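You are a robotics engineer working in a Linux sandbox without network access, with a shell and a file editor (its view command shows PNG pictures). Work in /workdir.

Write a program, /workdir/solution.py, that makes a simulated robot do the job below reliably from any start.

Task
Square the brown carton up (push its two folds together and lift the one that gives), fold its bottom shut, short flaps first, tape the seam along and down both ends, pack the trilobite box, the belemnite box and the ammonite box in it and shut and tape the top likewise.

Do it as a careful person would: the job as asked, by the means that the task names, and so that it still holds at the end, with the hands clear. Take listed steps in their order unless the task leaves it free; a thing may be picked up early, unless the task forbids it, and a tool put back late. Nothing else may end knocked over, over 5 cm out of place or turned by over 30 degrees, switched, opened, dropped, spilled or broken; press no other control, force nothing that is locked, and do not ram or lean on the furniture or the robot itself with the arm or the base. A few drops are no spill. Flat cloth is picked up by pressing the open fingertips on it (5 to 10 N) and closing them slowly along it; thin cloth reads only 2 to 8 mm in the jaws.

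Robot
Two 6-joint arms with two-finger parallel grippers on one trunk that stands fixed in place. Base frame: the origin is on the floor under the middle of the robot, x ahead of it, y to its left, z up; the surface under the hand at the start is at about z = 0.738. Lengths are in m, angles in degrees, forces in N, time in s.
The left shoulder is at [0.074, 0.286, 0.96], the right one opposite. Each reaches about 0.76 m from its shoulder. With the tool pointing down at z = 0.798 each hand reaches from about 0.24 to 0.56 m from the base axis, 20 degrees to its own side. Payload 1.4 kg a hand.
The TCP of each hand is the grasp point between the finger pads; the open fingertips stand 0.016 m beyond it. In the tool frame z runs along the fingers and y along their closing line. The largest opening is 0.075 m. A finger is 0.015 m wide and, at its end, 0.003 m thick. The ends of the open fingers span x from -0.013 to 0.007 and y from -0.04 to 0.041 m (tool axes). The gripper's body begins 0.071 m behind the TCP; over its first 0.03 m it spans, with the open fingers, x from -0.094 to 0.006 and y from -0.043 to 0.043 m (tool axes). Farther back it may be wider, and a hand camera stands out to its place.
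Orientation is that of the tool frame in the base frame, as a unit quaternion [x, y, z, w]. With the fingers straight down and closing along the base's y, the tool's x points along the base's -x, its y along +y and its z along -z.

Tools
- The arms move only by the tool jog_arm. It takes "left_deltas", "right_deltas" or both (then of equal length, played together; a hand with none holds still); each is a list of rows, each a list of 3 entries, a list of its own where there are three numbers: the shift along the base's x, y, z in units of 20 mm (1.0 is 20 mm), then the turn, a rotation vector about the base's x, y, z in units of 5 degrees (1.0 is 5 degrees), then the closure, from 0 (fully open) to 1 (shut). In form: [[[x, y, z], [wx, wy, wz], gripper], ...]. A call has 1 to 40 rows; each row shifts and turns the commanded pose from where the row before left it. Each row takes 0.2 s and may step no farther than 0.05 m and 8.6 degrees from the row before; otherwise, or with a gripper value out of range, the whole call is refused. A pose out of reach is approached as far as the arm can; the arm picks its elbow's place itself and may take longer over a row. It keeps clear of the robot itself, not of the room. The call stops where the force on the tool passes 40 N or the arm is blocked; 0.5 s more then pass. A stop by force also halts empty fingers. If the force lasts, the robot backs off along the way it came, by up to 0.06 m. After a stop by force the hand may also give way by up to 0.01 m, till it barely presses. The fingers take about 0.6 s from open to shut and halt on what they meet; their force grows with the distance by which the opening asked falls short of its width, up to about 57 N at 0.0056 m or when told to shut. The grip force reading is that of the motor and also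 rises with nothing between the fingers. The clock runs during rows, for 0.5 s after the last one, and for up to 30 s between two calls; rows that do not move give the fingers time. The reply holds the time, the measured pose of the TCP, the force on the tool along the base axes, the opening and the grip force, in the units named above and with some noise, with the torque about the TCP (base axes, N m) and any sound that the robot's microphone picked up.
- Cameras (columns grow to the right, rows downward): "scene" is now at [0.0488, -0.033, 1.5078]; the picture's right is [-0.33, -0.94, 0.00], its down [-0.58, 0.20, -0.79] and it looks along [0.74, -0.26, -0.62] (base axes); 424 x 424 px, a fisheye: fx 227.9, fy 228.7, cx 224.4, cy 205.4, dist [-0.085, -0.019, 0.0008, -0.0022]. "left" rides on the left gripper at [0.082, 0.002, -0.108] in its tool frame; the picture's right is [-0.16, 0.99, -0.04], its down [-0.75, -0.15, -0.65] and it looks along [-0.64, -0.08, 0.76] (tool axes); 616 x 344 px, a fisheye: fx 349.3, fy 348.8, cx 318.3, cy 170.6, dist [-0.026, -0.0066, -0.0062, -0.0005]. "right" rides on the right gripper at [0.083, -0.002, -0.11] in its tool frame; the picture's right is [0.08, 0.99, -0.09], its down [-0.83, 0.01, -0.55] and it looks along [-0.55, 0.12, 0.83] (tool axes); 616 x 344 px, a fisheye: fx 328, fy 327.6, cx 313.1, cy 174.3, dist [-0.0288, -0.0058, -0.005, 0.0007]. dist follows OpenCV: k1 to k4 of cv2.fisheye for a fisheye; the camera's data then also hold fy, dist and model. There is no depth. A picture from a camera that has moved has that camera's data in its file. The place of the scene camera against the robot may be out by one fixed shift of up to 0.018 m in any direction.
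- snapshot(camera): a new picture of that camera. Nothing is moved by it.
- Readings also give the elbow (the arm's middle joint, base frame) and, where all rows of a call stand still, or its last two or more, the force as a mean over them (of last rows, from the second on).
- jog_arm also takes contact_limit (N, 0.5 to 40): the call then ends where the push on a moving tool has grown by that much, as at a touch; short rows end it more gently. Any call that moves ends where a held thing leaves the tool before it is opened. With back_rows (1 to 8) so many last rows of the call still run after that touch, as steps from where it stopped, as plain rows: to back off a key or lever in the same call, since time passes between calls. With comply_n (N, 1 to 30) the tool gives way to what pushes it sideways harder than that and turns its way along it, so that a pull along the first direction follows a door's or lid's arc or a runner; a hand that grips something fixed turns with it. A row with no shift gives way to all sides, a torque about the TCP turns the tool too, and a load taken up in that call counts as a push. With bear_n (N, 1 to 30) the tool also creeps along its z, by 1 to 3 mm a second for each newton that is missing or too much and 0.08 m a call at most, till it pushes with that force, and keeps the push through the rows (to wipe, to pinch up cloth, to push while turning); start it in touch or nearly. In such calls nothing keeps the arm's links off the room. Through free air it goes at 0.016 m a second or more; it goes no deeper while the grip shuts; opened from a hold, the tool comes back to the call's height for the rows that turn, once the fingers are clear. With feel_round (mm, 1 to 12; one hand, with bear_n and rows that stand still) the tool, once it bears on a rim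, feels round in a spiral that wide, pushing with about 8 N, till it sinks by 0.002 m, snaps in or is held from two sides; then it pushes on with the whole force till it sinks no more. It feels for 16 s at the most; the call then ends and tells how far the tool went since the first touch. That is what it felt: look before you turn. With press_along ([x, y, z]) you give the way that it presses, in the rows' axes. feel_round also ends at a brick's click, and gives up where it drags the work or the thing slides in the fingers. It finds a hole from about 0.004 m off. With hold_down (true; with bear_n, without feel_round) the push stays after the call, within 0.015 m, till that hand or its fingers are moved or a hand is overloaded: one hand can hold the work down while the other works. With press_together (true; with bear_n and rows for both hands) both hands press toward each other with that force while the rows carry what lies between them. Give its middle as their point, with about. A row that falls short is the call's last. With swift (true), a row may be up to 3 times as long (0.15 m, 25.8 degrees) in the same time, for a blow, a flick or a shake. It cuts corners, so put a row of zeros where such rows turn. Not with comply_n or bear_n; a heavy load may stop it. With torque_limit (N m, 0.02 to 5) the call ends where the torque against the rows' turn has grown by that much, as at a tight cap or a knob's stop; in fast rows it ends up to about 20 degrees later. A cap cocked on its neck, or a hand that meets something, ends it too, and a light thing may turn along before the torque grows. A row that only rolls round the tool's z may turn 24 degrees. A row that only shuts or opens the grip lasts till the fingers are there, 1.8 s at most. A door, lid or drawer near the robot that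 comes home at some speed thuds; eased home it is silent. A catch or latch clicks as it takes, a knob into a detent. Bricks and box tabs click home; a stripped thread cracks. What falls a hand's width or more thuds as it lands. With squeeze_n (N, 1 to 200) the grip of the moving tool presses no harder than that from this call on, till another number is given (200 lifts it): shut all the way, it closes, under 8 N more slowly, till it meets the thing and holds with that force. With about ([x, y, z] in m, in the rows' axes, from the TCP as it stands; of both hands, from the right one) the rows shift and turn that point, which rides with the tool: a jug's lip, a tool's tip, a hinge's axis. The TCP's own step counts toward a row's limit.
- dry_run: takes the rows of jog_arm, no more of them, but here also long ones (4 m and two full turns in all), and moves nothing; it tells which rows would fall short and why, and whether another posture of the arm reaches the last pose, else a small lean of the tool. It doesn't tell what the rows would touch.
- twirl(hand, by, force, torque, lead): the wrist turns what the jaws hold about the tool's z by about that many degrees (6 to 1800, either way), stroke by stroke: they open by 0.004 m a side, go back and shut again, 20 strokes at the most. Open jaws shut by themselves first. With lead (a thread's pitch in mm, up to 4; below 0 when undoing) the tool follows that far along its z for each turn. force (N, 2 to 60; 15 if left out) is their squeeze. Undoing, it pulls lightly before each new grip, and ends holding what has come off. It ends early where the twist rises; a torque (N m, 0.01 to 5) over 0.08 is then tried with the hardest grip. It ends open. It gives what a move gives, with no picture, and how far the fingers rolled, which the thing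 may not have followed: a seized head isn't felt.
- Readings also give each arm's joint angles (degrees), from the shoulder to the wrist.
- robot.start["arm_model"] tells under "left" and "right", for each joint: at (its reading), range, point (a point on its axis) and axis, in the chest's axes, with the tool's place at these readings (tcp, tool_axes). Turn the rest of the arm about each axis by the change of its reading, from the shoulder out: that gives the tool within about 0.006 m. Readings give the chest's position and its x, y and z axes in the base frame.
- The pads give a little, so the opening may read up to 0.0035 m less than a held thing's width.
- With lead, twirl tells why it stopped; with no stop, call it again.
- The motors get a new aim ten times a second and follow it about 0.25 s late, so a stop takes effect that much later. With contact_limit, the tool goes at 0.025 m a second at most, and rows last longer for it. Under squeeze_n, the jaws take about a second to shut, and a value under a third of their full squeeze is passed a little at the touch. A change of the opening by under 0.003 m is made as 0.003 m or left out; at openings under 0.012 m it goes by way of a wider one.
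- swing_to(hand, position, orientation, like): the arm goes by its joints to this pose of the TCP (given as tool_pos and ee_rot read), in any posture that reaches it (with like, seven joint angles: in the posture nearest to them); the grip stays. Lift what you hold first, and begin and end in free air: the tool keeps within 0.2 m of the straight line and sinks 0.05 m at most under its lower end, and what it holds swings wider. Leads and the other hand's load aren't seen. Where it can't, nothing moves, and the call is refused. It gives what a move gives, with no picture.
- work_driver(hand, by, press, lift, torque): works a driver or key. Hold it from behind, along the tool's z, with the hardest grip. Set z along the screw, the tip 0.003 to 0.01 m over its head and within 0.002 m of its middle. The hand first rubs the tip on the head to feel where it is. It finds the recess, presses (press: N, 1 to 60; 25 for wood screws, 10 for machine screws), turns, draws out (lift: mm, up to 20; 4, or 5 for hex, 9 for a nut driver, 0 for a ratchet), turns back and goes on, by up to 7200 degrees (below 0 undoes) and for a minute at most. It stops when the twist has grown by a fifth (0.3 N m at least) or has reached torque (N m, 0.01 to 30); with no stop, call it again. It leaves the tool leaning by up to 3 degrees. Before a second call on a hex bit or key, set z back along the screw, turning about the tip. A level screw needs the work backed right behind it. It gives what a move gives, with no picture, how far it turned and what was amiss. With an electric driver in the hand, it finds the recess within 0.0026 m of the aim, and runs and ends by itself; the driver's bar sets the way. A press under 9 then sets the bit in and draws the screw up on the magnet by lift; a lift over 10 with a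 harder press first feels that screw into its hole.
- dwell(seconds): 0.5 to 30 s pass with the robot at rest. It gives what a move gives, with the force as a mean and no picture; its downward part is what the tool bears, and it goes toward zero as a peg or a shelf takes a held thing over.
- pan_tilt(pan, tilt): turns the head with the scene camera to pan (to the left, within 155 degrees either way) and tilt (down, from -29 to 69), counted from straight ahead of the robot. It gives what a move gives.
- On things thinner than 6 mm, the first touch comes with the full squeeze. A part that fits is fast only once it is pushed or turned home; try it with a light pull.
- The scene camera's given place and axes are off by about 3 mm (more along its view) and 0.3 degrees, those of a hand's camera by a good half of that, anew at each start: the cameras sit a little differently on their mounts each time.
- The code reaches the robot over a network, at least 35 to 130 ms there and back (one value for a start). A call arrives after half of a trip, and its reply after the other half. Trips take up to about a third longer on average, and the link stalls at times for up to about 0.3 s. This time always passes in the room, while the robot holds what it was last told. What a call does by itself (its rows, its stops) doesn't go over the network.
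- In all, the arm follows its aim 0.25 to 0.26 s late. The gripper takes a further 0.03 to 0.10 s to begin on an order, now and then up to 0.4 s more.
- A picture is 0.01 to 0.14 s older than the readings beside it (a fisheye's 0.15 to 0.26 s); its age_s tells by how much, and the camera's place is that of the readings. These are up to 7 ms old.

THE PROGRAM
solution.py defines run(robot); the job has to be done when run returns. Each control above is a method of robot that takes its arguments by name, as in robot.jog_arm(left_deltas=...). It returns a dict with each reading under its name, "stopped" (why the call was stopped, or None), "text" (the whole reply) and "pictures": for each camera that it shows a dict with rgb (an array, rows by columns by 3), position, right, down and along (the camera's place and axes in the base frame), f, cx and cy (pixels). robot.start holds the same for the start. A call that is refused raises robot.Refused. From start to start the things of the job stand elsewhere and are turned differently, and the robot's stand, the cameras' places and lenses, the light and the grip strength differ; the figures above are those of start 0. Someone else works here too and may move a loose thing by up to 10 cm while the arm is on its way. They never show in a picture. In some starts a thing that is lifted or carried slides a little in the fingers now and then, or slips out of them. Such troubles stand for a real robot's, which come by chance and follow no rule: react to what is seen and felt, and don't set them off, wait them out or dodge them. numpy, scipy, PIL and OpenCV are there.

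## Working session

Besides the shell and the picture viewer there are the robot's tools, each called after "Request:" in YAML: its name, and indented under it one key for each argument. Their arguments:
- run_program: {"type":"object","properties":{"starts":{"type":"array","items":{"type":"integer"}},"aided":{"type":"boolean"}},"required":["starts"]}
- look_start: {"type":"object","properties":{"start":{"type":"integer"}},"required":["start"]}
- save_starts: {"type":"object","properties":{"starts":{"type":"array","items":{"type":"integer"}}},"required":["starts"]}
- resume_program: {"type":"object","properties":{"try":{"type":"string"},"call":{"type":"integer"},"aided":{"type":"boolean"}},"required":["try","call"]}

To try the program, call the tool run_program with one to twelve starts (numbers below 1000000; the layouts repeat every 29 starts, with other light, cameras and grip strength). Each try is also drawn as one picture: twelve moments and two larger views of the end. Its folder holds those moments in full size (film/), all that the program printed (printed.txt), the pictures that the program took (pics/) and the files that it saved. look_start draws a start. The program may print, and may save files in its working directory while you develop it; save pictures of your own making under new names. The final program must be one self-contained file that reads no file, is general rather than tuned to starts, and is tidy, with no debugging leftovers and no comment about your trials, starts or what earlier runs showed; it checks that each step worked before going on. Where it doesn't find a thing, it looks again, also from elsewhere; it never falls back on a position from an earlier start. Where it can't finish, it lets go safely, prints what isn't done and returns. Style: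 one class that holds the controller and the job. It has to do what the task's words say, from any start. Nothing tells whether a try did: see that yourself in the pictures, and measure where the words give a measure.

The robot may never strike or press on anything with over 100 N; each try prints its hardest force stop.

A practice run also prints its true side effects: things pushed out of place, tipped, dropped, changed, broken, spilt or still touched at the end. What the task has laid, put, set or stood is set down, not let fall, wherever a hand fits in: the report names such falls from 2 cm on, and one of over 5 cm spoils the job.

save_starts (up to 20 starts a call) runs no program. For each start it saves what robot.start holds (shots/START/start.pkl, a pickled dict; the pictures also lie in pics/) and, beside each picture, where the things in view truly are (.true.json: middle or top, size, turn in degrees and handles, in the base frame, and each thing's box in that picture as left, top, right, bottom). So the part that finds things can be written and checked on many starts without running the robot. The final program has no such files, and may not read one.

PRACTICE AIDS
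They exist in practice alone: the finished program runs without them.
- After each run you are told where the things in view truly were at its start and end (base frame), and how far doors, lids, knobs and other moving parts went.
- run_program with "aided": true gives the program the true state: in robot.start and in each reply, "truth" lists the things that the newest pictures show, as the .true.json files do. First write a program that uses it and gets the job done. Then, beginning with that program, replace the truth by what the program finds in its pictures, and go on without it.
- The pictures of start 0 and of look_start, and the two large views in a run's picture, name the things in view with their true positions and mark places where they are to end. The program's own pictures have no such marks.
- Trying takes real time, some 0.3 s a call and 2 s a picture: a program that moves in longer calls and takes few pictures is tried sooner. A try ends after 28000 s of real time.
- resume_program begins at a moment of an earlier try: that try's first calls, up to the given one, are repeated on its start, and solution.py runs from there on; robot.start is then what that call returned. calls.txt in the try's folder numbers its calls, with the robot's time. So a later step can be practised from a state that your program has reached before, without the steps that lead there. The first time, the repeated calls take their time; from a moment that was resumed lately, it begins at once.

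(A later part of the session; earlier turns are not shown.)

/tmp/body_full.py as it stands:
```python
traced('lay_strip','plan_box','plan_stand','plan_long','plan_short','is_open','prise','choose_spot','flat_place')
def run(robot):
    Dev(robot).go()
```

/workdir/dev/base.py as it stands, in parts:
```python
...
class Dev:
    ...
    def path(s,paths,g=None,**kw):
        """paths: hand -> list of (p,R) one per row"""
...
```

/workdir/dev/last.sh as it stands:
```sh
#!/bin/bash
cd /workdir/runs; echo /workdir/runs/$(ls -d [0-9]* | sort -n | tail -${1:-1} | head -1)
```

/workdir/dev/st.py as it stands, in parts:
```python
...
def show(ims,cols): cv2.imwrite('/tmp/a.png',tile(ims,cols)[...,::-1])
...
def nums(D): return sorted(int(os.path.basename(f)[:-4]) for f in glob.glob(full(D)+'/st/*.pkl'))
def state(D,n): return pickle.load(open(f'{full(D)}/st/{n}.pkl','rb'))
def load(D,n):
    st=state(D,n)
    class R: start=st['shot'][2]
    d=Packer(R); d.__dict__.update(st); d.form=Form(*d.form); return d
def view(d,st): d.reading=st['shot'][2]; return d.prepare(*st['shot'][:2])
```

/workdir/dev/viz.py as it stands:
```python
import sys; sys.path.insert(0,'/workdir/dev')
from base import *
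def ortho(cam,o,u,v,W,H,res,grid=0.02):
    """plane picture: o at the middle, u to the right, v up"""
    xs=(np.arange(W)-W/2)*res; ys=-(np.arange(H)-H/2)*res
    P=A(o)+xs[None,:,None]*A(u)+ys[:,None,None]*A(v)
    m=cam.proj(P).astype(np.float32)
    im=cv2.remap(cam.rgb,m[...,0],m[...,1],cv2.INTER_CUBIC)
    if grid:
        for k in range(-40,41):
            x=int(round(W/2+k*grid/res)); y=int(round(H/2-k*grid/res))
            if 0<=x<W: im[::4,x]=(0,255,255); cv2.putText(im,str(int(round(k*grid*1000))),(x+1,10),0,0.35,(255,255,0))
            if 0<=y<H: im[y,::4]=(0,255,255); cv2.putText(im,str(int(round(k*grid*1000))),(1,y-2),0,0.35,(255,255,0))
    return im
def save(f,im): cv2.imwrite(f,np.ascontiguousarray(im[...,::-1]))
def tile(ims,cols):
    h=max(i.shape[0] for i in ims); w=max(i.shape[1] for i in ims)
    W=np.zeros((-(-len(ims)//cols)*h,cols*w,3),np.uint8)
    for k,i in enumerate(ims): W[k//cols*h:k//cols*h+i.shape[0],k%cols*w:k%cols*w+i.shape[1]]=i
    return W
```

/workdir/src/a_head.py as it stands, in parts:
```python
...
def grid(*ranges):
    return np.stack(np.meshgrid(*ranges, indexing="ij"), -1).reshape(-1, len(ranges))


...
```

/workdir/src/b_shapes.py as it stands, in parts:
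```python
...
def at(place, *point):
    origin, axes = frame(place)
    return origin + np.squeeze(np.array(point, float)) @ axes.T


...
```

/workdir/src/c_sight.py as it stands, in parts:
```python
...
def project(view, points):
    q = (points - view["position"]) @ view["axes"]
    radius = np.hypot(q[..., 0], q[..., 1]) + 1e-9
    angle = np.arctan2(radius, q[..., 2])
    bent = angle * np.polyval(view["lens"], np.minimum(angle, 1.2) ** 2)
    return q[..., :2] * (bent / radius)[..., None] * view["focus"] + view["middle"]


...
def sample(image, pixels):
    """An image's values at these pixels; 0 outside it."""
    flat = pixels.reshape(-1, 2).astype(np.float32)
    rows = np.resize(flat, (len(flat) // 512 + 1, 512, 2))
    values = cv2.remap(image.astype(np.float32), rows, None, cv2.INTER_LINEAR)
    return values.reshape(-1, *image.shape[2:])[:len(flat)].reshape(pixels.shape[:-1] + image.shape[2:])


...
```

```bash
cd /workdir && cat src/m_motion.py src/q_pack.py
```

```text
class Trouble(Exception):
    """A step could not be done."""


class Slip(Trouble):
    """A thing has slipped out of the fingers."""


class Packer:
    def __init__(self, robot):
        self.robot = robot
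        self.reading = robot.start
        self.offset = {hand: np.zeros(6) for hand in SIDE}
        self.shift = {hand: np.zeros(3) for hand in SIDE}
        self.load = {hand: (0.0, TCP) for hand in SIDE}
        self.closure = {hand: 0.0 for hand in SIDE}
        self.cargo = {hand: () for hand in SIDE}
        self.bracket = {hand: np.zeros(3) for hand in SIDE}
        self.obstacles = {"stand": BODY}
        self.sight, self.table, self.brown, self.light = np.zeros(3), 0.74, 0.35, 0.6
        self.form = Form("flat", UPENDED, (0, 0, 0, 0), 0.0)
        self.carton = self.gun = self.green = self.felt = self.backdrop = None
        self.spot = self.parking = self.gun_home = None
        self.face, self.boxes, self.taken, self.fallen = 1, {}, {}, set()
        self.sent, self.goal, self.slack, self.aim = {}, {}, {}, {}
        for hand in SIDE:
            self.resync(hand)

    # ------------------------------------------------------------------ motion

    def call(self, name, **arguments):
        reply = getattr(self.robot, name)(**arguments)
        if "left_tool_pos" in reply:
            self.reading = reply
        return reply

    def joints(self, hand):
        return np.delete(np.array(self.reading[hand + "_joint angles"], float), 2)

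    def width(self, hand):
        return self.reading[hand + "_grip_width"]

    def torques(self, hand, q, push=TCP, point=TIP):
        """Joint torques from the arm's own weight, and from its load and its push at a point of the tool."""
        p, axes, points, hinges = forward(hand, q)
        centres = np.array([points[1:3].mean(0), points[2:4].mean(0), points[4], points[4] + 0.035 * axes[:, 2],
                            p + axes @ [-0.04, 0, -0.09]])
        weights = np.triu(np.ones((6, 6)))[:, 1:] * [12.8, 9.8, 4.4, 3.4, 7.4]
        own = np.cross(weights @ centres - weights.sum(1)[:, None] * points, -Z)
        weight, centre = self.load[hand]
        outer = np.cross(p + axes @ centre - points, -weight * Z) - np.cross(p + axes @ point - points, push)
        return (own * hinges).sum(1), (outer * hinges).sum(1)

    def true_pose(self, hand, q):
        p, axes = forward(hand, q + self.offset[hand] + FLEX * sum(self.torques(hand, q)))[:2]
        return p + self.shift[hand], axes

    def pose(self, hand, point=TCP):
        """Where a point of the tool truly is, and the tool's axes."""
        p, axes = self.true_pose(hand, self.joints(hand))
        return p + axes @ point, axes

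    def aimed(self, hand, point=TCP):
        p, axes = self.aim[hand][:2]
        return p + axes @ point, axes

    def resync(self, hand):
        self.sent[hand] = np.array(self.reading[hand + "_tool_pos"]), from_quaternion(self.reading[hand + "_ee_rot"])
        self.goal[hand], self.slack[hand] = self.joints(hand), np.zeros(6)
        self.aim[hand] = (*self.pose(hand), np.zeros(3), TIP)

    def recover(self, hand):
        """After a stop the commanded pose isn't known: command the pose in which the hand is."""
        self.resync(hand)
        try:
            self.call("swing_to", hand=hand, position=list(self.reading[hand + "_tool_pos"]),
                      orientation=list(self.reading[hand + "_ee_rot"]), like=list(self.reading[hand + "_joint angles"]))
        except self.robot.Refused:
            pass

    def margin(self, hand, p, axes, point=TCP):
        """Degrees left to the nearest joint limit in these poses."""
        return joint_margin(inverse(hand, p - axes @ point - self.shift[hand], axes) - self.offset[hand])

    def balls(self, hand, p, axes, opening):
        centres, radii = arm_balls(hand, p - self.shift[hand], axes, opening, self.cargo[hand])
        return centres + self.shift[hand], radii

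    def gaps(self, hand, p, axes, opening=0.0, other=False, touch=(), close=3, **instead):
        """Room between the arm in these poses and the obstacles and the other arm. The fingertips may come closer, and touch some."""
        centres, radii = self.balls(hand, p, axes, opening)
        worth = np.clip(0.12 / np.linalg.norm(centres - (p + axes @ TIP)[..., None, :], axis=-1), 1, close)
        room = {}
        for name, boxes in {**self.obstacles, **instead}.items():
            if boxes:
                gaps = (np.min([box_distance(centres, box) for box in boxes], 0) - radii) * worth
                room[name] = gaps[..., 8 * (name in touch):].min(-1)
        if other:
            theirs, sizes = self.balls(MATE[hand], *other[:2], self.width(MATE[hand]))
            apart = (centres ** 2).sum(-1)[..., None] - 2 * centres @ theirs.T + (theirs ** 2).sum(-1)
            room["arm"] = (np.sqrt(np.abs(apart)) - radii[:, None] - sizes).min((-1, -2))
        return room

    def ease(self, hand, p, axes, point=TIP, touch=("table", "carton"), **more):
        """How comfortable poses are: below 0 they can't be taken, at 1 there is room to spare."""
        p = p - axes @ point
        axes = np.broadcast_to(axes, p.shape + (3,))
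        ease = np.minimum(self.margin(hand, p, axes) / 15, 1)
        able = ease > -0.5
        if able.any():
            room = np.min(list(self.gaps(hand, p[able], axes[able], touch=touch, **more).values()), 0)
            ease[able] = np.minimum(ease[able], room / 0.025)
        ease[~able] -= 5
        return ease

    def stance(self, hand, positions, liked, point=TIP, **more):
        """The tool axes, near those that are liked, in which all these positions are easiest; and that ease."""
        ease = self.ease(hand, np.array(positions)[:, None], TILTS @ liked, point, **more).min(0)
        best = np.argmax(np.minimum(ease, 0.25 + ease / 4) - TILTED / 70)
        return TILTS[best] @ liked, ease[best]

    def reachable(self, hand, p, axes, point):
        """The axes, tilted no more than need be, with which a point of the tool gets to a position."""
        for _ in range(25):
            if self.margin(hand, p, axes, point) > 1.5:
                break
            axes = least(NUDGES @ axes, -self.margin(hand, p, NUDGES @ axes, point))
        return axes

    def wanted_joints(self, hand, aim):
        """The readings that belong to an aim, and how far the motors give under its forces."""
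        q = inverse(hand, aim[0] - self.shift[hand], aim[1])
        own, outer = self.torques(hand, q, *aim[2:])
        return q - self.offset[hand] - FLEX * (own + outer), COMPLIANCE * outer

    def bows(self, hand, *ends):
        """Ever wider ways between two poses, by evenly turning joints, as positions and axes."""
        t, top = np.linspace(0, np.pi, 37)[:, None], max(p[2] for p, _ in ends)
        for level, rise, back in BOWS:
            lifted = [np.r_[p[:2], max(p[2], top + level)] for p, _ in ends]
            q0, q1 = (inverse(hand, p - self.shift[hand], end[1]) for p, end in zip(lifted, ends))
            plain, turns = map(np.array, zip(*[forward(hand, q)[:2] for q in q0 + (q1 - q0) * (1 - np.cos(t)) / 2]))
            bow = plain + self.shift[hand] + np.sin(t) * (rise * Z + back * unit((shoulder(hand) - plain) * [1, 1, 0]))
            path = np.vstack([np.linspace(ends[0][0], bow[0], 5, False), bow, np.linspace(bow[-1], ends[1][0], 6)[1:]])
            turns = np.vstack([[ends[0][1]] * 5, turns, [ends[1][1]] * 5])
            yaw, bend = (inverse(hand, path - self.shift[hand], turns) - self.offset[hand]).T[[0, 3]]
            relief = np.minimum(0.7 * lack(np.max([*bend[[0, -1]], JOINT_HIGH[3] - 10]), bend), 40)
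            yield path, rot("z", SIDE[hand] * yaw) @ rot("y", -relief) @ rot("z", -SIDE[hand] * yaw) @ turns

    def route(self, hand, p, axes, other):
        """Aims that lead to a pose in a bow that clears the obstacles."""
        opening, options = max(self.width(hand), (1 - self.closure[hand]) * OPENING), []
        for path, turns in self.bows(hand, self.aim[hand][:2], (p, axes)):
            room = np.array([*self.gaps(hand, path, turns, opening, other, close=1.4).values(), self.margin(hand, path, turns) / 200 + 0.012])
            wanted = np.min([room[:, end, None] + np.linalg.norm(path - path[end], axis=1) / 8 for end in (0, -1)], 0)
            options.append(((np.minimum(wanted, 0.035) - room).max() + len(options) / 4000, path, turns))
            if options[-1][0] < 0.008:
                break
        _, path, turns = min(options, key=lambda option: option[0])
        q = inverse(hand, path - self.shift[hand], turns)
        spins = [np.linalg.norm(turn_of(b @ a.T)) for a, b in zip(turns, turns[1:])]
        rows = np.max([np.linalg.norm(np.diff(path, axis=0), axis=1) * 175, spins, np.abs(np.diff(q, axis=0)).max(1)], 0)
        rows = np.r_[0, np.cumsum(rows + 1e-6)] / (5 if self.load[hand][0] else 6.7)
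        t = np.linspace(0, 1, int(rows[-1]) + 3)[1:]
        q = np.transpose([np.interp((t - np.sin(2 * np.pi * t) / 25) * rows[-1], rows, joint) for joint in q.T])
        return [(p + self.shift[hand], axes, TCP, TIP) for p, axes in (forward(hand, row)[:2] for row in q)]

    def command(self, hand, aim):
        """The pose to send for an aim: past it by what the joints give and by their friction."""
        q, give = self.wanted_joints(hand, aim)
        goal = q - give / max(1, np.abs(give).max() / 18)
        change = goal - self.goal[hand]
        self.slack[hand] += np.minimum(np.abs(change) / 0.25, 1) * (np.sign(change) * FRICTION - self.slack[hand])
        self.goal[hand], self.aim[hand] = goal, aim
        return forward(hand, np.clip(goal + self.slack[hand], JOINT_LOW, JOINT_HIGH))[:2]

    def play(self, paths, **options):
        """Run the hands' aims together; False if the robot stopped short."""
        rows = {hand: [] for hand in paths}
        for i in range(max(map(len, paths.values()))):
            steps = {}
            for hand, path in paths.items():
                p, axes = self.command(hand, path[min(i, len(path) - 1)])
                steps[hand] = (p - self.sent[hand][0]) / 0.02, turn_of(axes @ self.sent[hand][1].T) / 5
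                self.sent[hand] = p, axes
            parts = int(max(max(np.linalg.norm(d) / 2.45, np.linalg.norm(w) / 1.69) for d, w in steps.values())) + 1
            for hand, (d, w) in steps.items():
                rows[hand] += [[(d / parts).tolist(), (w / parts).tolist(), float(self.closure[hand])]] * parts
        for i in range(0, len(rows[hand]), 40):
            reply = self.call("jog_arm", **{hand + "_deltas": rows[hand][i:i + 40] for hand in paths}, **options)
            short = SIDE if reply["stopped"] else paths if any("out of reach" in key for key in reply) else ()
            pressing = {hand: [self.aim[hand]] for hand in short if hand not in paths and self.aim[hand][2].any()}
            for hand in short:
                self.recover(hand)
            if pressing:
                self.play(pressing)
            for hand, (name, width, _) in self.taken.items():
                if self.width(hand) < 0.6 * width or "left the tool" in str(reply["stopped"]):
                    self.let_go(hand, OPENING)
                    self.fallen.add(name)
                    raise Slip(f"the {name} slips out of the fingers")
            if short:
                return False
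        return True

    def sweep(self, stops, point=TIP, step=0.03, turn=6.0, **options):
        """Lead a point of each hand's tool straight through its (position, axes[, push]) stops, the hands in step."""
        paths = {hand: [self.aim[hand]] for hand in stops}
        for together in zip(*stops.values()):
            starts = [(p + axes @ point, axes, push) for p, axes, push, _ in (path[-1] for path in paths.values())]
            legs = np.array([[stop[0] - p, turn_of(stop[1] @ axes.T), (stop[2] if len(stop) > 2 else TCP) - push]
                             for stop, (p, axes, push) in zip(together, starts)])
            count = int((np.linalg.norm(legs, axis=-1) / [step, turn, 3]).max() - 1e-6) + 1
            for t in np.arange(1, count + 1) / count:
                for hand, (p, axes, push), (shift, spin, more) in zip(paths, starts, legs * t):
                    axes = self.reachable(hand, p + shift, turn_by(spin) @ axes, point)
                    paths[hand].append((p + shift - axes @ point, axes, push + more, point))
        return self.play({hand: path[1:] for hand, path in paths.items()}, **options)

    def move(self, hand, *stops, **options):
        return self.sweep({hand: stops}, **options)

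    def nudge(self, hand, by, push=TCP, point=TIP, **options):
        p, axes = self.aimed(hand, point)
        return self.move(hand, (p + by, axes, push), point=point, **options)

    def travel(self, goals, point=TIP):
        """Take a point of each hand's tool through free air to a position, with these axes."""
        goals = {hand: (p, self.reachable(hand, p, axes, point)) for hand, (p, axes) in goals.items()}
        for within in (0.018, 0.03, 0.03):
            paths = {hand: self.route(hand, p - axes @ point, axes, len(goals) == 1 and self.aim[MATE[hand]])
                     for hand, (p, axes) in goals.items()}
            if self.play(paths) and all(np.linalg.norm(self.miss(hand)) < within for hand in goals):
                return
            for hand in goals:
                self.recover(hand)
                self.nudge(hand, 0.04 * Z)
        raise Trouble("the arm's way is blocked")

    def rest(self, *hands, out=35):
        """Take hands to the side, out of the scene camera's way."""
        self.travel({hand: (shoulder(hand) + rot("z", -out * SIDE[hand]) @ [0.27, 0, 0.03],
                            rot("z", -out * SIDE[hand]) @ rot("y", -15) @ DOWN) for hand in hands})

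    def jaws(self, hand, opening, **options):
        self.closure[hand] = float(np.clip(1 - opening / OPENING, 0, 1))
        self.play({hand: [self.aim[hand]]}, **options)

    def miss(self, hand, point=TIP):
        return self.pose(hand, point)[0] - self.aimed(hand, point)[0]

    def settle(self, *hands, point=TIP, within=0.0015, tries=3):
        """Work off what friction leaves between aim and pose, in free air."""
        for _ in range(tries):
            late = [hand for hand in hands if np.linalg.norm(self.miss(hand, point)) > within]
            if not late:
                return
            for hand in late:
                error = self.wanted_joints(hand, self.aim[hand])[0] - self.joints(hand)
                slack = self.slack[hand]
                onward = np.where(error * slack > 0, slack + error * [1, 1, 1, 0.6, 0.6, 0.6], np.sign(error) * FRICTION * 0.8)
                self.slack[hand] = np.where(np.abs(error) > [0.1, 0.1, 0.12, 0.2, 0.2, 0.4], np.clip(onward, -3, 3), slack)
            self.play({hand: [self.aim[hand]] for hand in late})


    # ------------------------------------------------------------------ the boxes

    def hold_ease(self, hand, holds, above=0.07, **instead):
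        """The ease of these holds on a box and of lifting it so far."""
        ease = np.minimum(self.ease(hand, *box_pose(holds), touch=("table", "board", *self.boxes), opening=0.056, **instead),
                          self.margin(hand, *box_pose(holds, above), TIP) / 15)
        return np.minimum(ease, 0.3 + ease / 4) - np.abs(holds[..., 4]) / 70

    def slot(self, name):
        """The hold with which a box is set down in the carton."""
        along, tilt = SLOTS[name]
        return np.r_[at(self.carton, -0.015, along, 2 * CARD + BOX_HEIGHT + abs(tilt) / 3000), self.carton[3], tilt, HOLDS[STRAIGHT][0, 5:]]

    def free_places(self, name):
        """Places between the arms where a box can stand, on the felt or within the board's rim."""
        places = grid(np.arange(0.23, 0.55, 0.02), np.arange(-0.14, 0.17, 0.02), [self.table], range(0, 180, 20))
        outline, (middle, axes, half) = CORNERS[1::2] * [0.04, 0.025, 0.01], self.obstacles["board"][0]
        within = (half - np.abs((at_all(places, outline) - middle) @ axes))[..., :2].min((1, 2)) > 0.018
        outline = np.vstack([outline, border(0.04, 0.025, 0.01, 3)])
        things, felt = self.room(places, outline, name, "board")
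        free = (things > 0.02) & (within | (felt > 0.015) & (self.room(places, outline, name)[0] > 0.018))
        return (places + np.outer(BOX_HEIGHT + BOARD_HEIGHT * within, [0, 0, 1, 0]))[free]

    def plan_box(self, name):
        """The hand and its hold for a box; and a hold on the table, if the right hand can't take it as it has to go in."""
        holds, rest = HOLDS + np.r_[self.boxes[name], 0, 0, 0], {name: []}
        takes = {hand: self.hold_ease(hand, holds, **rest) for hand in SIDE}
        straight = takes["right"] - 9 * ~STRAIGHT
        options = [(straight.max() + 0.1, "right", holds[straight.argmax()], None)]
        if straight.max() > 0.12:
            return options[0]
        places = self.free_places(name)[:, None] @ np.eye(4, 7)
        onward = self.hold_ease("right", places + HOLDS[STRAIGHT], **rest).max(1)
        fair = np.nonzero(onward > onward.max() - 0.3)[0]
        places, onward = (values[fair[::len(fair) // 250 + 1]] for values in (places, onward))
        for hand in SIDE:
            picks = np.repeat(np.argsort(-takes[hand])[:8], 2)
            puts = places + HOLDS[picks] * [0, 0, 0, 0, 0, 1, 1] + np.arange(len(picks))[:, None] % 2 * [0, 0, 0, 180, 0, 0, 0]
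            ease = np.broadcast_arrays(takes[hand][picks], self.hold_ease(hand, puts, **rest), onward[:, None])
            ease = np.min(ease, 0) + sum(ease) / 20 - np.linalg.norm((places - holds[0])[..., :2], axis=-1) / 4
            where, pick = np.unravel_index(ease.argmax(), ease.shape)
            options.append((ease.max(), hand, holds[picks[pick]], puts[where, pick]))
        return max(options, key=lambda option: option[0])

    def find_box(self, name):
        """Look for a box from the head, with the arms out of the way."""
        for out in (45, 80):
            self.rest(*SIDE, out=out)
            view = self.look()
            found = self.spot_boxes(view, np.array([0.45, -0.1, self.table + BOX_HEIGHT]), 0.55, 0.0015)
            for other in set(found) & set(self.boxes):
                lid = found[other][0]
                if box_distance(lid[:3] - 0.03 * Z, self.obstacles["board"][0]) < 0:
                    lid[:3] = ground(view, project(view, lid[:3]), lid[2] + BOARD_HEIGHT)
                self.set_box(other, lid)
            if name in found:
                return
        raise Trouble(f"the {name} box isn't to be seen")

    def take_box(self, name, hand, hold):
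        """Look at a box from close by and pick it up; False if that didn't work."""
        self.closure[hand] = 0.0
        self.travel({hand: box_pose(hold, 0.065)})
        seen = self.spot_boxes(self.look(hand), hold[:3], 0.08, 0.0007).get(name)
        if seen is None:
            self.find_box(name)
            return False
        place = np.r_[seen[0][:3], hold[3] + wrap(seen[0][3] - hold[3], 180)]
        self.set_box(name, place)
        if apart(place - hold[:4]) > 0.02:
            return False
        hold, self.closure[hand] = np.r_[place, hold[4:]], 1 - 0.066 / OPENING
        self.move(hand, box_pose(hold, 0.027))
        self.settle(hand, within=0.002, tries=2)
        self.move(hand, box_pose(hold), step=0.01)
        balls = np.c_[at(place, grid([-0.024, 0.024], [-0.009, 0.009], [-0.018])), [0.018] * 4]
        return self.pick_up(hand, name, (0.04, 0.058), BOX_WEIGHT, balls[:, :3].mean(0), balls, 25) and self.nudge(hand, 0.05 * Z, step=0.015)

    def stow(self, name):
        """Set the box in the right hand down in the carton; the near flap passes between the hand and its camera."""
        for aside in (0, 0, 0.008, -0.008, 0):
            axes = frame(self.carton)[1]
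            inward = axes @ [0.007, -0.5 * SLOTS[name][0], 0]
            p, own = box_pose(self.slot(name))
            self.travel({"right": (p + inward + 0.185 * Z, own)})
            if self.track() > 0.015:
                continue
            p, own = box_pose(self.slot(name))
            way = [(p + aside * axes[:, 1] + share * inward + height * Z, own) for share, height in ((1, 0.175), (0.5, 0.11), (0, 0.04))]
            self.move("right", way[0])
            self.settle("right", within=0.003, tries=2)
            self.move("right", *way[1:], step=0.02)
            if self.miss("right")[2] < 0.012:
                self.settle("right", within=0.003, tries=2)
                self.nudge("right", -0.04 * Z, -Z, step=0.008)
            if self.miss("right")[2] < 0.012:
                self.let_go("right", self.width("right") + 0.007)
                self.move("right", (way[2][0] - 0.04 * Z - 0.025 * own[:, 2], own), *way[1::-1], step=0.02)
                self.peek("right")
                return
            self.move("right", *way[::-1], step=0.02)
        raise Trouble(f"the {name} box doesn't go into the carton")

    def pack(self, name):
        """Set a box down in the carton, by way of the table if need be."""
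        self.shove(self.spot, 0.035)
        for aside in (0.05, 0.09):
            if self.plan_box(name)[0] < 0:
                self.shove(self.spot - [aside / 3, aside, 0, 0])
        for _ in range(9):
            _, hand, hold, relay = self.plan_box(name)
            self.rest(MATE[hand])
            try:
                if not self.take_box(name, hand, hold):
                    continue
                if relay is None:
                    self.stow(name)
                    del self.boxes[name]
                    return
                self.put_down(hand, *box_pose(relay), TIP)
                self.set_box(name, relay[:4])
            except Slip:
                self.find_box(name)
        raise Trouble(f"the {name} box can't be packed")

    def peek(self, camera="scene"):
        pass

    def note(self, *what):
        pass

    # ------------------------------------------------------------------ the job

    def steps(self):
        return [("finding the things", self.survey),
                ("choosing a spot", lambda: setattr(self, "spot", self.choose_spot())),
                ("squaring the carton up", self.square_up),
                ("turning its bottom up", self.stand_up),
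                ("folding the bottom", self.fold_flaps),
                ("taping the bottom", self.tape),
                ("tipping the carton over", self.lay_down),
                ("standing it upright", self.stand_up),
                *[(f"packing the {name} box", lambda name=name: self.pack(name)) for name in SPECIMENS],
                ("folding the top", self.fold_flaps),
                ("taping the top", self.tape),
                ("putting the tape gun back", lambda: self.carry_gun(self.gun_home))]

    def withdraw(self):
        """Put back what is held, let go of the carton and take the hands away."""
        for hand in SIDE:
            with suppress(Trouble, self.robot.Refused):
                self.nudge(hand, TCP)
                if hand in self.taken:
                    self.put_down(hand, *self.taken[hand][2])
                else:
                    self.jaws(hand, max(self.width(hand), 0.03))
                    self.nudge(hand, 0.02 * Z - 0.04 * self.aim[hand][1][:, 2])
                self.rest(hand)

    def work(self):
        steps = self.steps()
        try:
            while steps:
                steps[0][1]()
                del steps[0]
        except (Trouble, self.robot.Refused) as trouble:
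            print(f"Stopped: {trouble}. Not done: {', '.join(name for name, _ in steps)}.")
        self.withdraw()


def run(robot):
    Packer(robot).work()
```

```bash
cd /workdir && cat dev/st.py dev/dev3.py dev/mk2.sh dev/body_full.py dev/ed.py dev/crop.py; ls runs | tail -9; ls runs/094_start2040*/st | sort -n | tail -8 | tr '\n' ' '; ls runs/094_start2041*/st | sort -n | tail -12 | tr '\n' ' '
```

```text
import sys,glob,pickle,os; sys.path[:0]=['/workdir','/workdir/dev']
from solution import *
import solution as S
def tile(ims,cols):
    h=max(i.shape[0] for i in ims); w=max(i.shape[1] for i in ims)
    W=np.zeros((-(-len(ims)//cols)*h,cols*w,3),np.uint8)
    for k,i in enumerate(ims): W[k//cols*h:k//cols*h+i.shape[0],k%cols*w:k%cols*w+i.shape[1]]=np.clip(i,0,255)
    return W
def show(ims,cols): cv2.imwrite('/tmp/a.png',tile(ims,cols)[...,::-1])
def full(D): return D if '/' in D else sorted(glob.glob(f'/workdir/runs/{D}*' if len(D)==3 else f'/workdir/runs/*{D}'))[-1]
def nums(D): return sorted(int(os.path.basename(f)[:-4]) for f in glob.glob(full(D)+'/st/*.pkl'))
def state(D,n): return pickle.load(open(f'{full(D)}/st/{n}.pkl','rb'))
def load(D,n):
    st=state(D,n)
    class R: start=st['shot'][2]
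    d=Packer(R); d.__dict__.update(st); d.form=Form(*d.form); return d
def view(d,st): d.reading=st['shot'][2]; return d.prepare(*st['shot'][:2])


import pickle, glob, time, sys
A=np.array
def r3(v,n=3): return str(np.round(np.asarray(v,float),n).tolist()).replace('.0,',',').replace('.0]',']').replace(', ',',').replace('-0,','0,').replace('-0]','0]')
def mm(p): p=A(p,float); return r3(np.r_[p[:3]*1e3,p[3:]],0).replace(',nan','')
class Dev(Packer):
    SKIP=('robot','reading','logf','recf')
    def __init__(s,robot,run=None,n=None):
        s.n=0; s.truth={}; s.extra=''
        super().__init__(robot)
        if run: s.__dict__.update(pickle.load(open(glob.glob(f'/workdir/runs/{run}*/st/{n}.pkl')[0],'rb')))
        s.form=Form(*s.form); s.obstacles['stand']=BODY; s.logf=open('log.txt','w'); import os; os.makedirs('st',exist_ok=True)
        for t in robot.start.get('truth') or []: s.truth[t['name']]=dict(t,n=s.n)
    def log(s,*a): print(*a,file=s.logf,flush=True)
    def peek(s,camera='scene'): s.call('snapshot',camera=camera)
    def note(s,*a): s.log('  note',*[('%.3g'%v if isinstance(v,float) else r3(v) if isinstance(v,np.ndarray) else v) for v in a])
    def track(s,*a,**k):
        old=s.carton; r=super().track(*a,**k); t=s.true_carton() if s.truth else None
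        s.log('  seen',mm(s.carton[:2]),'%.0f'%s.carton[3],'moved %.0f'%(r*1e3),'sk%.0f'%s.form.skew*int(abs(s.form.skew)>4.5),'q%.2f'%s.q,'' if t is None else 'err'+mm((s.carton-t[:4])[:2])+'%.0f'%wrap(s.carton[3]-t[3],180)); return r
    def match(s,*a):
        r=super().match(*a); s.q=r[2]; return r
    def go(s,first=0,last=99):
        try:
            for i,(name,f) in list(enumerate(s.steps()))[first:last+1]:
                s.log('==',i,name,'call',s.n); s.began=s.n; f()
                if i!=1: s.peek()
            s.log('== DONE')
        except (Trouble,s.robot.Refused) as e: s.log('TROUBLE',e)
        except Exception as e:
            import traceback; s.log('TROUBLE crash',traceback.format_exc()[-500:].replace('\n',' '))
    def force(s,h,point=None):
        q=s.joints(h); point=s.aim[h][3] if point is None else point; t0=s.torques(h,q,TCP,point)[1]
        J=np.transpose([s.torques(h,q,e,point)[1]-t0 for e in np.eye(3)])*COMPLIANCE[:,None]
        return np.linalg.lstsq(J,q-s.goal[h]-COMPLIANCE*t0,rcond=None)[0]
    def where(s):
        f=sys._getframe(2); o=[]
        while f:
            if f.f_code.co_name not in('sweep','move','nudge','<lambda>','<listcomp>','call','play','look','run','<module>','wrapped') and 'self' in f.f_locals and f.f_locals['self'] is s: o.append(f.f_code.co_name)
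            f=f.f_back
        return '<'.join(o[:2])
    def call(s,name,**a):
        r=super().call(name,**a); s.n+=1
        for t in r.get('truth') or []: s.truth[t['name']]=dict(t,n=s.n)
        if name=='snapshot':
            st={k:v for k,v in s.__dict__.items() if k not in s.SKIP}; st['form']=tuple(s.form)
            if name=='snapshot':
                c=a['camera']; d=r['pictures'][c]; st['shot']=(c,d,{k:v for k,v in s.reading.items() if k not in('pictures','text','truth')},s.where())
                cv2.imwrite(f'v{s.n:03d}_{c}.png',d['rgb'][...,::-1]); s.log('  #',s.n,c,s.change())
            pickle.dump(st,open(f'st/{s.n}.pkl','wb'))
        if name=='swing_to': s.log('  SWING',s.n,a['hand'],r.get('stopped'))
        if name=='jog_arm':
            ex=' '.join(k[:24]+':'+str(v)[:60] for k,v in r.items() if not k.startswith(('left_','right_','chest','head','left joints','right joints')) and k not in('t','text','truth','pictures','stopped') and v and 'so far' not in k and 'stopped' not in k)
            s.extra=ex
            if r['stopped']: s.log('  STOP',r['stopped'][10:130],r.get('heard') or '')
        return r
    def play(s,paths,**o):
        aims={h:p[-1] for h,p in paths.items()}; warn={}
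        for h,p in paths.items():
            P,R=A([a[0] for a in p]),A([a[1] for a in p]); m=s.margin(h,P,R).min()
            if m<0: warn[h[0]+':MARGIN']=round(m)
            for k,g in s.gaps(h,P,R,max(s.width(h)*bool(s.load[h][0]),(1-s.closure[h])*.075),len(paths)==1 and s.aim[MATE[h]],('table','carton','gun')).items():
                if g.min()<0 and (k!='carton' or 'travel' in s.where()): warn[h[0]+':'+k]=round(g.min()*1e3)
        ok=super().play(paths,**o)
        if warn: s.extra+=' NEAR '+str(warn)
        s.log(s.n,f"t{s.reading['t']:.0f}",s.where(),' | '.join(f"{h[0]} {mm(s.pose(h,a[3])[0])} e{mm(s.pose(h,a[3])[0]-a[0]-a[1]@a[3])}{' F'+r3(s.force(h),0) if np.any(a[2]) else ''} w{s.width(h)*1e3:.0f} q{r3(s.joints(h),0)}" for h,a in aims.items()),s.extra+s.change())
        return ok
    def true_carton(s):
        T=s.truth; n=max(t.get('n',0) for t in T.values()); c=T['brown carton']; F={k[13:]:A(t['centre']) for k,t in T.items() if t.get('n',0)==n and k.startswith('brown') and 'centre' in t}
        P=[(F[a]+F[b])/2 for a,b in(('','back wall'),('left wall','right wall'),*[(f'{i} {e} flap',f'{j} {e} flap') for e in('top','bottom') for i,j in(('left','right'),('front','back'))]) if a in F and b in F]
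        return np.r_[P[0] if P else [np.nan]*3,[wrap(c['yaw']+90),c['tilt']] if '' in F else [np.nan]*2]
    def change(s):
        T=s.truth
        if 'brown carton' not in T: return ''
        now={'C':mm(s.true_carton()),**{''.join(w[0] for w in k.split()[2:]):'%.0f'%(t['now']+1e-3) for k,t in T.items() if 'now' in t and 'back wall' not in k and 'right wall' not in k}}
        now.update({k.split()[-1][:3] if 'box' not in k else k[:3]:mm(np.r_[t['centre'],t.get('yaw',0),t.get('tilt',0)]) for k,t in T.items() if 'brown' not in k and 'centre' in t})
        now={k:v.replace('-0','0') for k,v in now.items()}; old=getattr(s,'shown',now); s.shown=now
        return ''.join(f' {k}={v}' for k,v in now.items() if old.get(k,v)!=v)
def traced(*names):
    def short(v):
        if isinstance(v,tuple) and len(v)==4 and isinstance(v[2],list): v=(v[0],v[1],v[2][0],v[3])
        if isinstance(v,dict): return '{'+' '.join(f'{k[:4]}:{short(x)}' for k,x in v.items())+'}' if 'rgb' not in v else 'view'
        if isinstance(v,np.ndarray): return mm(v) if v.ndim==1 and len(v)>2 else 'z'+r3(v[:,2],2)+'x'+r3(v[:,0],2) if v.shape==(3,3) else r3(v) if v.size<3 else '..'
        if isinstance(v,(tuple,list)): return '('+' '.join(map(short,v[:6]))+')'
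        return '%.3g'%v if isinstance(v,(float,np.floating)) else str(v)[:12]
    for name in names:
        def make(name):
            def wrapped(s,*a,**k):
                t=time.process_time(); r=getattr(Packer,name)(s,*a,**k); t=time.process_time()-t
                s.log('!',name,short(r),'%.1fs'%t if t>.5 else ''); return r
            return wrapped
        setattr(Dev,name,make(name))
traced('lay_strip','plan_box','plan_stand','plan_long','plan_short','is_open','prise','choose_spot','flat_place')
#!/bin/bash
cd /workdir; cat > /tmp/body_new.py; mv /tmp/body_new.py dev/body_last.py; cat src/*.py dev/dev3.py dev/body_last.py > solution.py; python3 -c "import solution"
def run(robot):
    Dev(robot).go()
def sub(f,a,b):
    f=find(f); s=open(f).read(); assert a in s,(f,a); open(f,'w').write(s.replace(a,b))
def between(f,a,b,new):
    f=find(f); s=open(f).read(); i=s.index(a); j=s.index(b,i+1) if b else len(s); open(f,'w').write(s[:i]+new+s[j:])
def find(f):
    import glob; return f if '/' in f else glob.glob(f'/workdir/src/{f}*')[0]
def add(f,new): open(find(f),'a').write(new)
#!/usr/bin/env python3
"""crop.py cols scale  glob:x,y,w,h ...  (hand pictures are turned by 180 first) -> /tmp/a.png"""
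import sys,glob,cv2,subprocess; sys.path.insert(0,'/workdir/dev')
from viz import tile
D=subprocess.check_output('/workdir/dev/last.sh').decode().strip(); ims=[]
for a in sys.argv[3:]:
    g,b=a.split(':'); b=[float(v) for v in b.split(',')]; x,y,w,h=map(int,b[:4]); k=b[4] if len(b)>4 else float(sys.argv[2])
    for f in sorted(glob.glob(g if '/' in g else D+'/'+g)):
        im=cv2.imread(f); im=im if 'scene' in f else im[::-1,::-1]
        im=cv2.resize(im[y:y+h,x:x+w],None,fx=k,fy=k,interpolation=cv2.INTER_CUBIC if k>1 else cv2.INTER_AREA); cv2.putText(im,f.split('/')[-1][1:-4].replace('_scene',''),(2,12),0,0.45,(0,255,255)); ims.append(im)
cv2.imwrite('/tmp/a.png',tile(ims,int(sys.argv[1])))
093_start2051
094_start2033
094_start2034
094_start2038
094_start2040
094_start2041
094_start2043
094_start2052
094_start2059
199.pkl 201.pkl 204.pkl 207.pkl 212.pkl 220.pkl 228.pkl 230.pkl 109.pkl 111.pkl 123.pkl 125.pkl 134.pkl 139.pkl 142.pkl 149.pkl 158.pkl 160.pkl 162.pkl 164.pkl 
```

```bash
cd /workdir && python3 dev/crop.py 2 3 'runs/094_start2040/v230_scene.png:230,130,180,150' 'runs/094_start2041/v160_scene.png:230,130,180,150'; dev/lr 094_start2040 219 232 | cut -c1-200; dev/lr 094_start2041 150 164 | cut -c1-200
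```

```text
219 t416 travel r [504,-409,1075] e[0,4,-3] w22 gun=[489,-429,1035,71,90]
 # 220 scene gun=[489,-429,1035,59,90]
 seen [453,-221] 12 moved 3 q0.92 err[0,1]0
 STOP row 5 (right hand): the held thing left the tool; the commanded pose is now the measured one thud
 SWING 222 left None
 SWING 223 right None
225 t422 let_go<roll r [512,-382,1070] e[0,-2,2] C=[454,-220,857,-168,90]
226 t423 jaws<let_go r [511,-381,1068] e[0,-1,0] w75 
 note 0.0 0.0 1
229 t429 travel<rest r [106,-568,989] e[-1,-2,-1] w75 
 note 0.39702243 0.5894109 -1
231 t436 travel<hover r [525,-748,777] e[-43,23,-71] w68 NEAR {'r:MARGIN': -18} gun=[566,-710,768,133,176] clo=[517,-846,766,0,0]
 SWING 232 right None
150 t297 roll<tape_wall r [506,-328,854] e[14,-3,11] w23 heard:thud gun=[499,-371,885,77,91]
 STOP row 1 (right hand): the held thing left the tool; the commanded pose is now the measured one 
 SWING 152 left None
 SWING 153 right None
156 t304 jaws<let_go r [524,-354,1042] e[0,-1,-1] w74 
 note 0.0 0.0 1
159 t309 travel<rest r [107,-566,989] e[0,-1,-1] w74 
 note 0.34368357 0.26872522 1
161 t311 travel<rest r [35,-567,990] e[-1,2,0] w74 
 note 0.28718737 0.27097762 1
163 t316 travel<rest r [324,-345,989] e[-2,2,-1] w74 
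 note 0.3556746 0.66753507 -1
 SWING 166 right None
```

View /tmp/a.png

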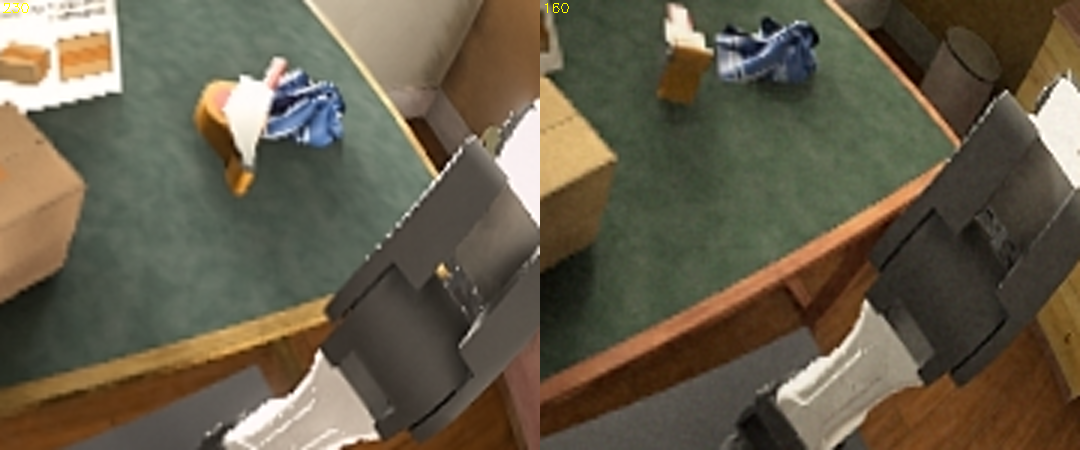

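```bash
cd /workdir && for d in runs/07[89]_* runs/08*_* runs/09*_*; do f=$d/log.txt; [ -f $f ] || continue; first=$(grep -m1 '^==' $f | cut -c1-6); [ "$first" = "== 0 f" ] || continue; last=$(grep '^==' $f | tail -1 | cut -c4-8); n=$(grep -c 'jaws<pick_up' $f); s=$(grep -A4 'left the tool' $f | grep -m1 -E '^[0-9]+ t' | cut -d' ' -f1-5); k=$(awk '/jaws<pick_up/{n++} /left the tool/{print "pick#" n; exit}' $f); echo "$(basename $d | sed 's/_start/:/') $last picks=$n $k $s"; done
```

```text
078:2032 DONE picks=12  
078:2037 DONE picks=10  
078:2039 2 squ picks=0  
078:2044 4 fol picks=1  
078:2050 12 ta picks=15  
079:2030 0 fin picks=0  
079:2035 3 tur picks=1  
079:2042 0 fin picks=0  
079:2044 DONE picks=12  
079:2046 2 squ picks=0  
079:2048 0 fin picks=0  
081:2030 4 fol picks=1  
081:2035 5 tap picks=2  
081:2039 DONE picks=12  
081:2042 2 squ picks=1  
081:2046 3 tur picks=1  
081:2048 7 sta picks=3  
091:2030 4 fol picks=1  
091:2035 4 fol picks=1  
091:2036 DONE picks=9  
091:2042 DONE picks=14  
091:2045 DONE picks=11  
091:2046 DONE picks=10  
091:2048 DONE picks=12  
091:2049 3 tur picks=1  
093:2030 12 ta picks=13 pick#6 425 t752 let_go<take_box r [409,34,808]
093:2031 DONE picks=16 pick#9 389 t770 let_go<travel l [466,86,798]
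093:2035 DONE picks=21 pick#3 174 t348 let_go<travel r [428,-540,1060]
093:2049 DONE picks=10  
093:2050 10 pa picks=12 pick#6 294 t582 let_go<put_down l [431,-9,782]
093:2051 DONE picks=12  
094:2033 DONE picks=12  
094:2034 2 squ picks=10  
094:2038 DONE picks=11  
094:2040 5 tap picks=3 pick#3 225 t422 let_go<roll r [512,-382,1070]
094:2041 5 tap picks=2 pick#2 155 t302 let_go<settle r [525,-354,1044]
094:2043 DONE picks=12  
094:2052 DONE picks=12  
094:2059 DONE picks=14  
```

```bash
cd /workdir && cat dev/shots.py; ls runs/090*/ | head -40 | tr '\n' ' '; cat > /tmp/t.py <<'E'
import sys; sys.path.insert(0,'/workdir/dev')
from st import *
ims=[]
for D in sorted(glob.glob('/workdir/runs/090*'))[:1]+['/workdir/runs/094_start2040']:
    for n in nums(D):
        st=state(D,n)
        if st['shot'][0]!='right' or 'find_gun' not in st['shot'][3]: continue
        t=st['truth']['red tape gun']
        if t['n']<n-1 or 20<t['tilt']<160: continue
        d=load(D,n); v=view(d,st); f=1 if t['tilt']<90 else -1
        pl=np.r_[t['centre'],t['yaw']]
        P=grid(np.arange(-0.16,0.19,0.0007),np.arange(0.085,-0.085,-0.0007),[0.027]); P=P.reshape(len(np.arange(-0.16,0.19,0.0007)),-1,3).transpose(1,0,2)
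        im=sample(v['rgb'],project(v,at(pl,P.reshape(-1,3)).reshape(P.shape))).astype(np.uint8).copy()
        for u in np.arange(-0.15,0.18,0.05):
            for w in (-0.05,0,0.05): cv2.circle(im,(int((u+.16)/.0007),int((.085-w)/.0007)),2,(0,0,255),-1)
        ims.append((f,im)); print(D[-12:],n,f)
show([i for f,i in ims if f<0][:2]+[i for f,i in ims if f>0][-2:],2)
E
python3 /tmp/t.py | tr '\n' ';'
```

```text
from st import *
def shots(word,cam,runs='07[7-9]* 0[89]* 1*'):
    """(run, n, state) of the snapshots taken within a method"""
    for D in sorted(sum((glob.glob('/workdir/runs/'+r) for r in runs.split()),[])):
        for n in nums(D):
            if os.path.exists(f'{D}/v{n:03d}_{cam}.png'):
                try: st=state(D,n)
                except Exception: print('bad',D[-14:],n); continue
                if word in st['shot'][3]: yield D,n,st
calls.txt film film.png log.txt pics printed.txt solution.py st v138_right.png v140_scene.png v143_right.png v155_right.png v169_right.png v181_right.png v196_right.png v208_right.png 90_start2035 143 1;90_start2035 155 1;90_start2035 169 -1;90_start2035 181 -1;90_start2035 196 1;90_start2035 208 1;94_start2040 33 1;94_start2040 46 1;94_start2040 153 1;94_start2040 212 1;
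```

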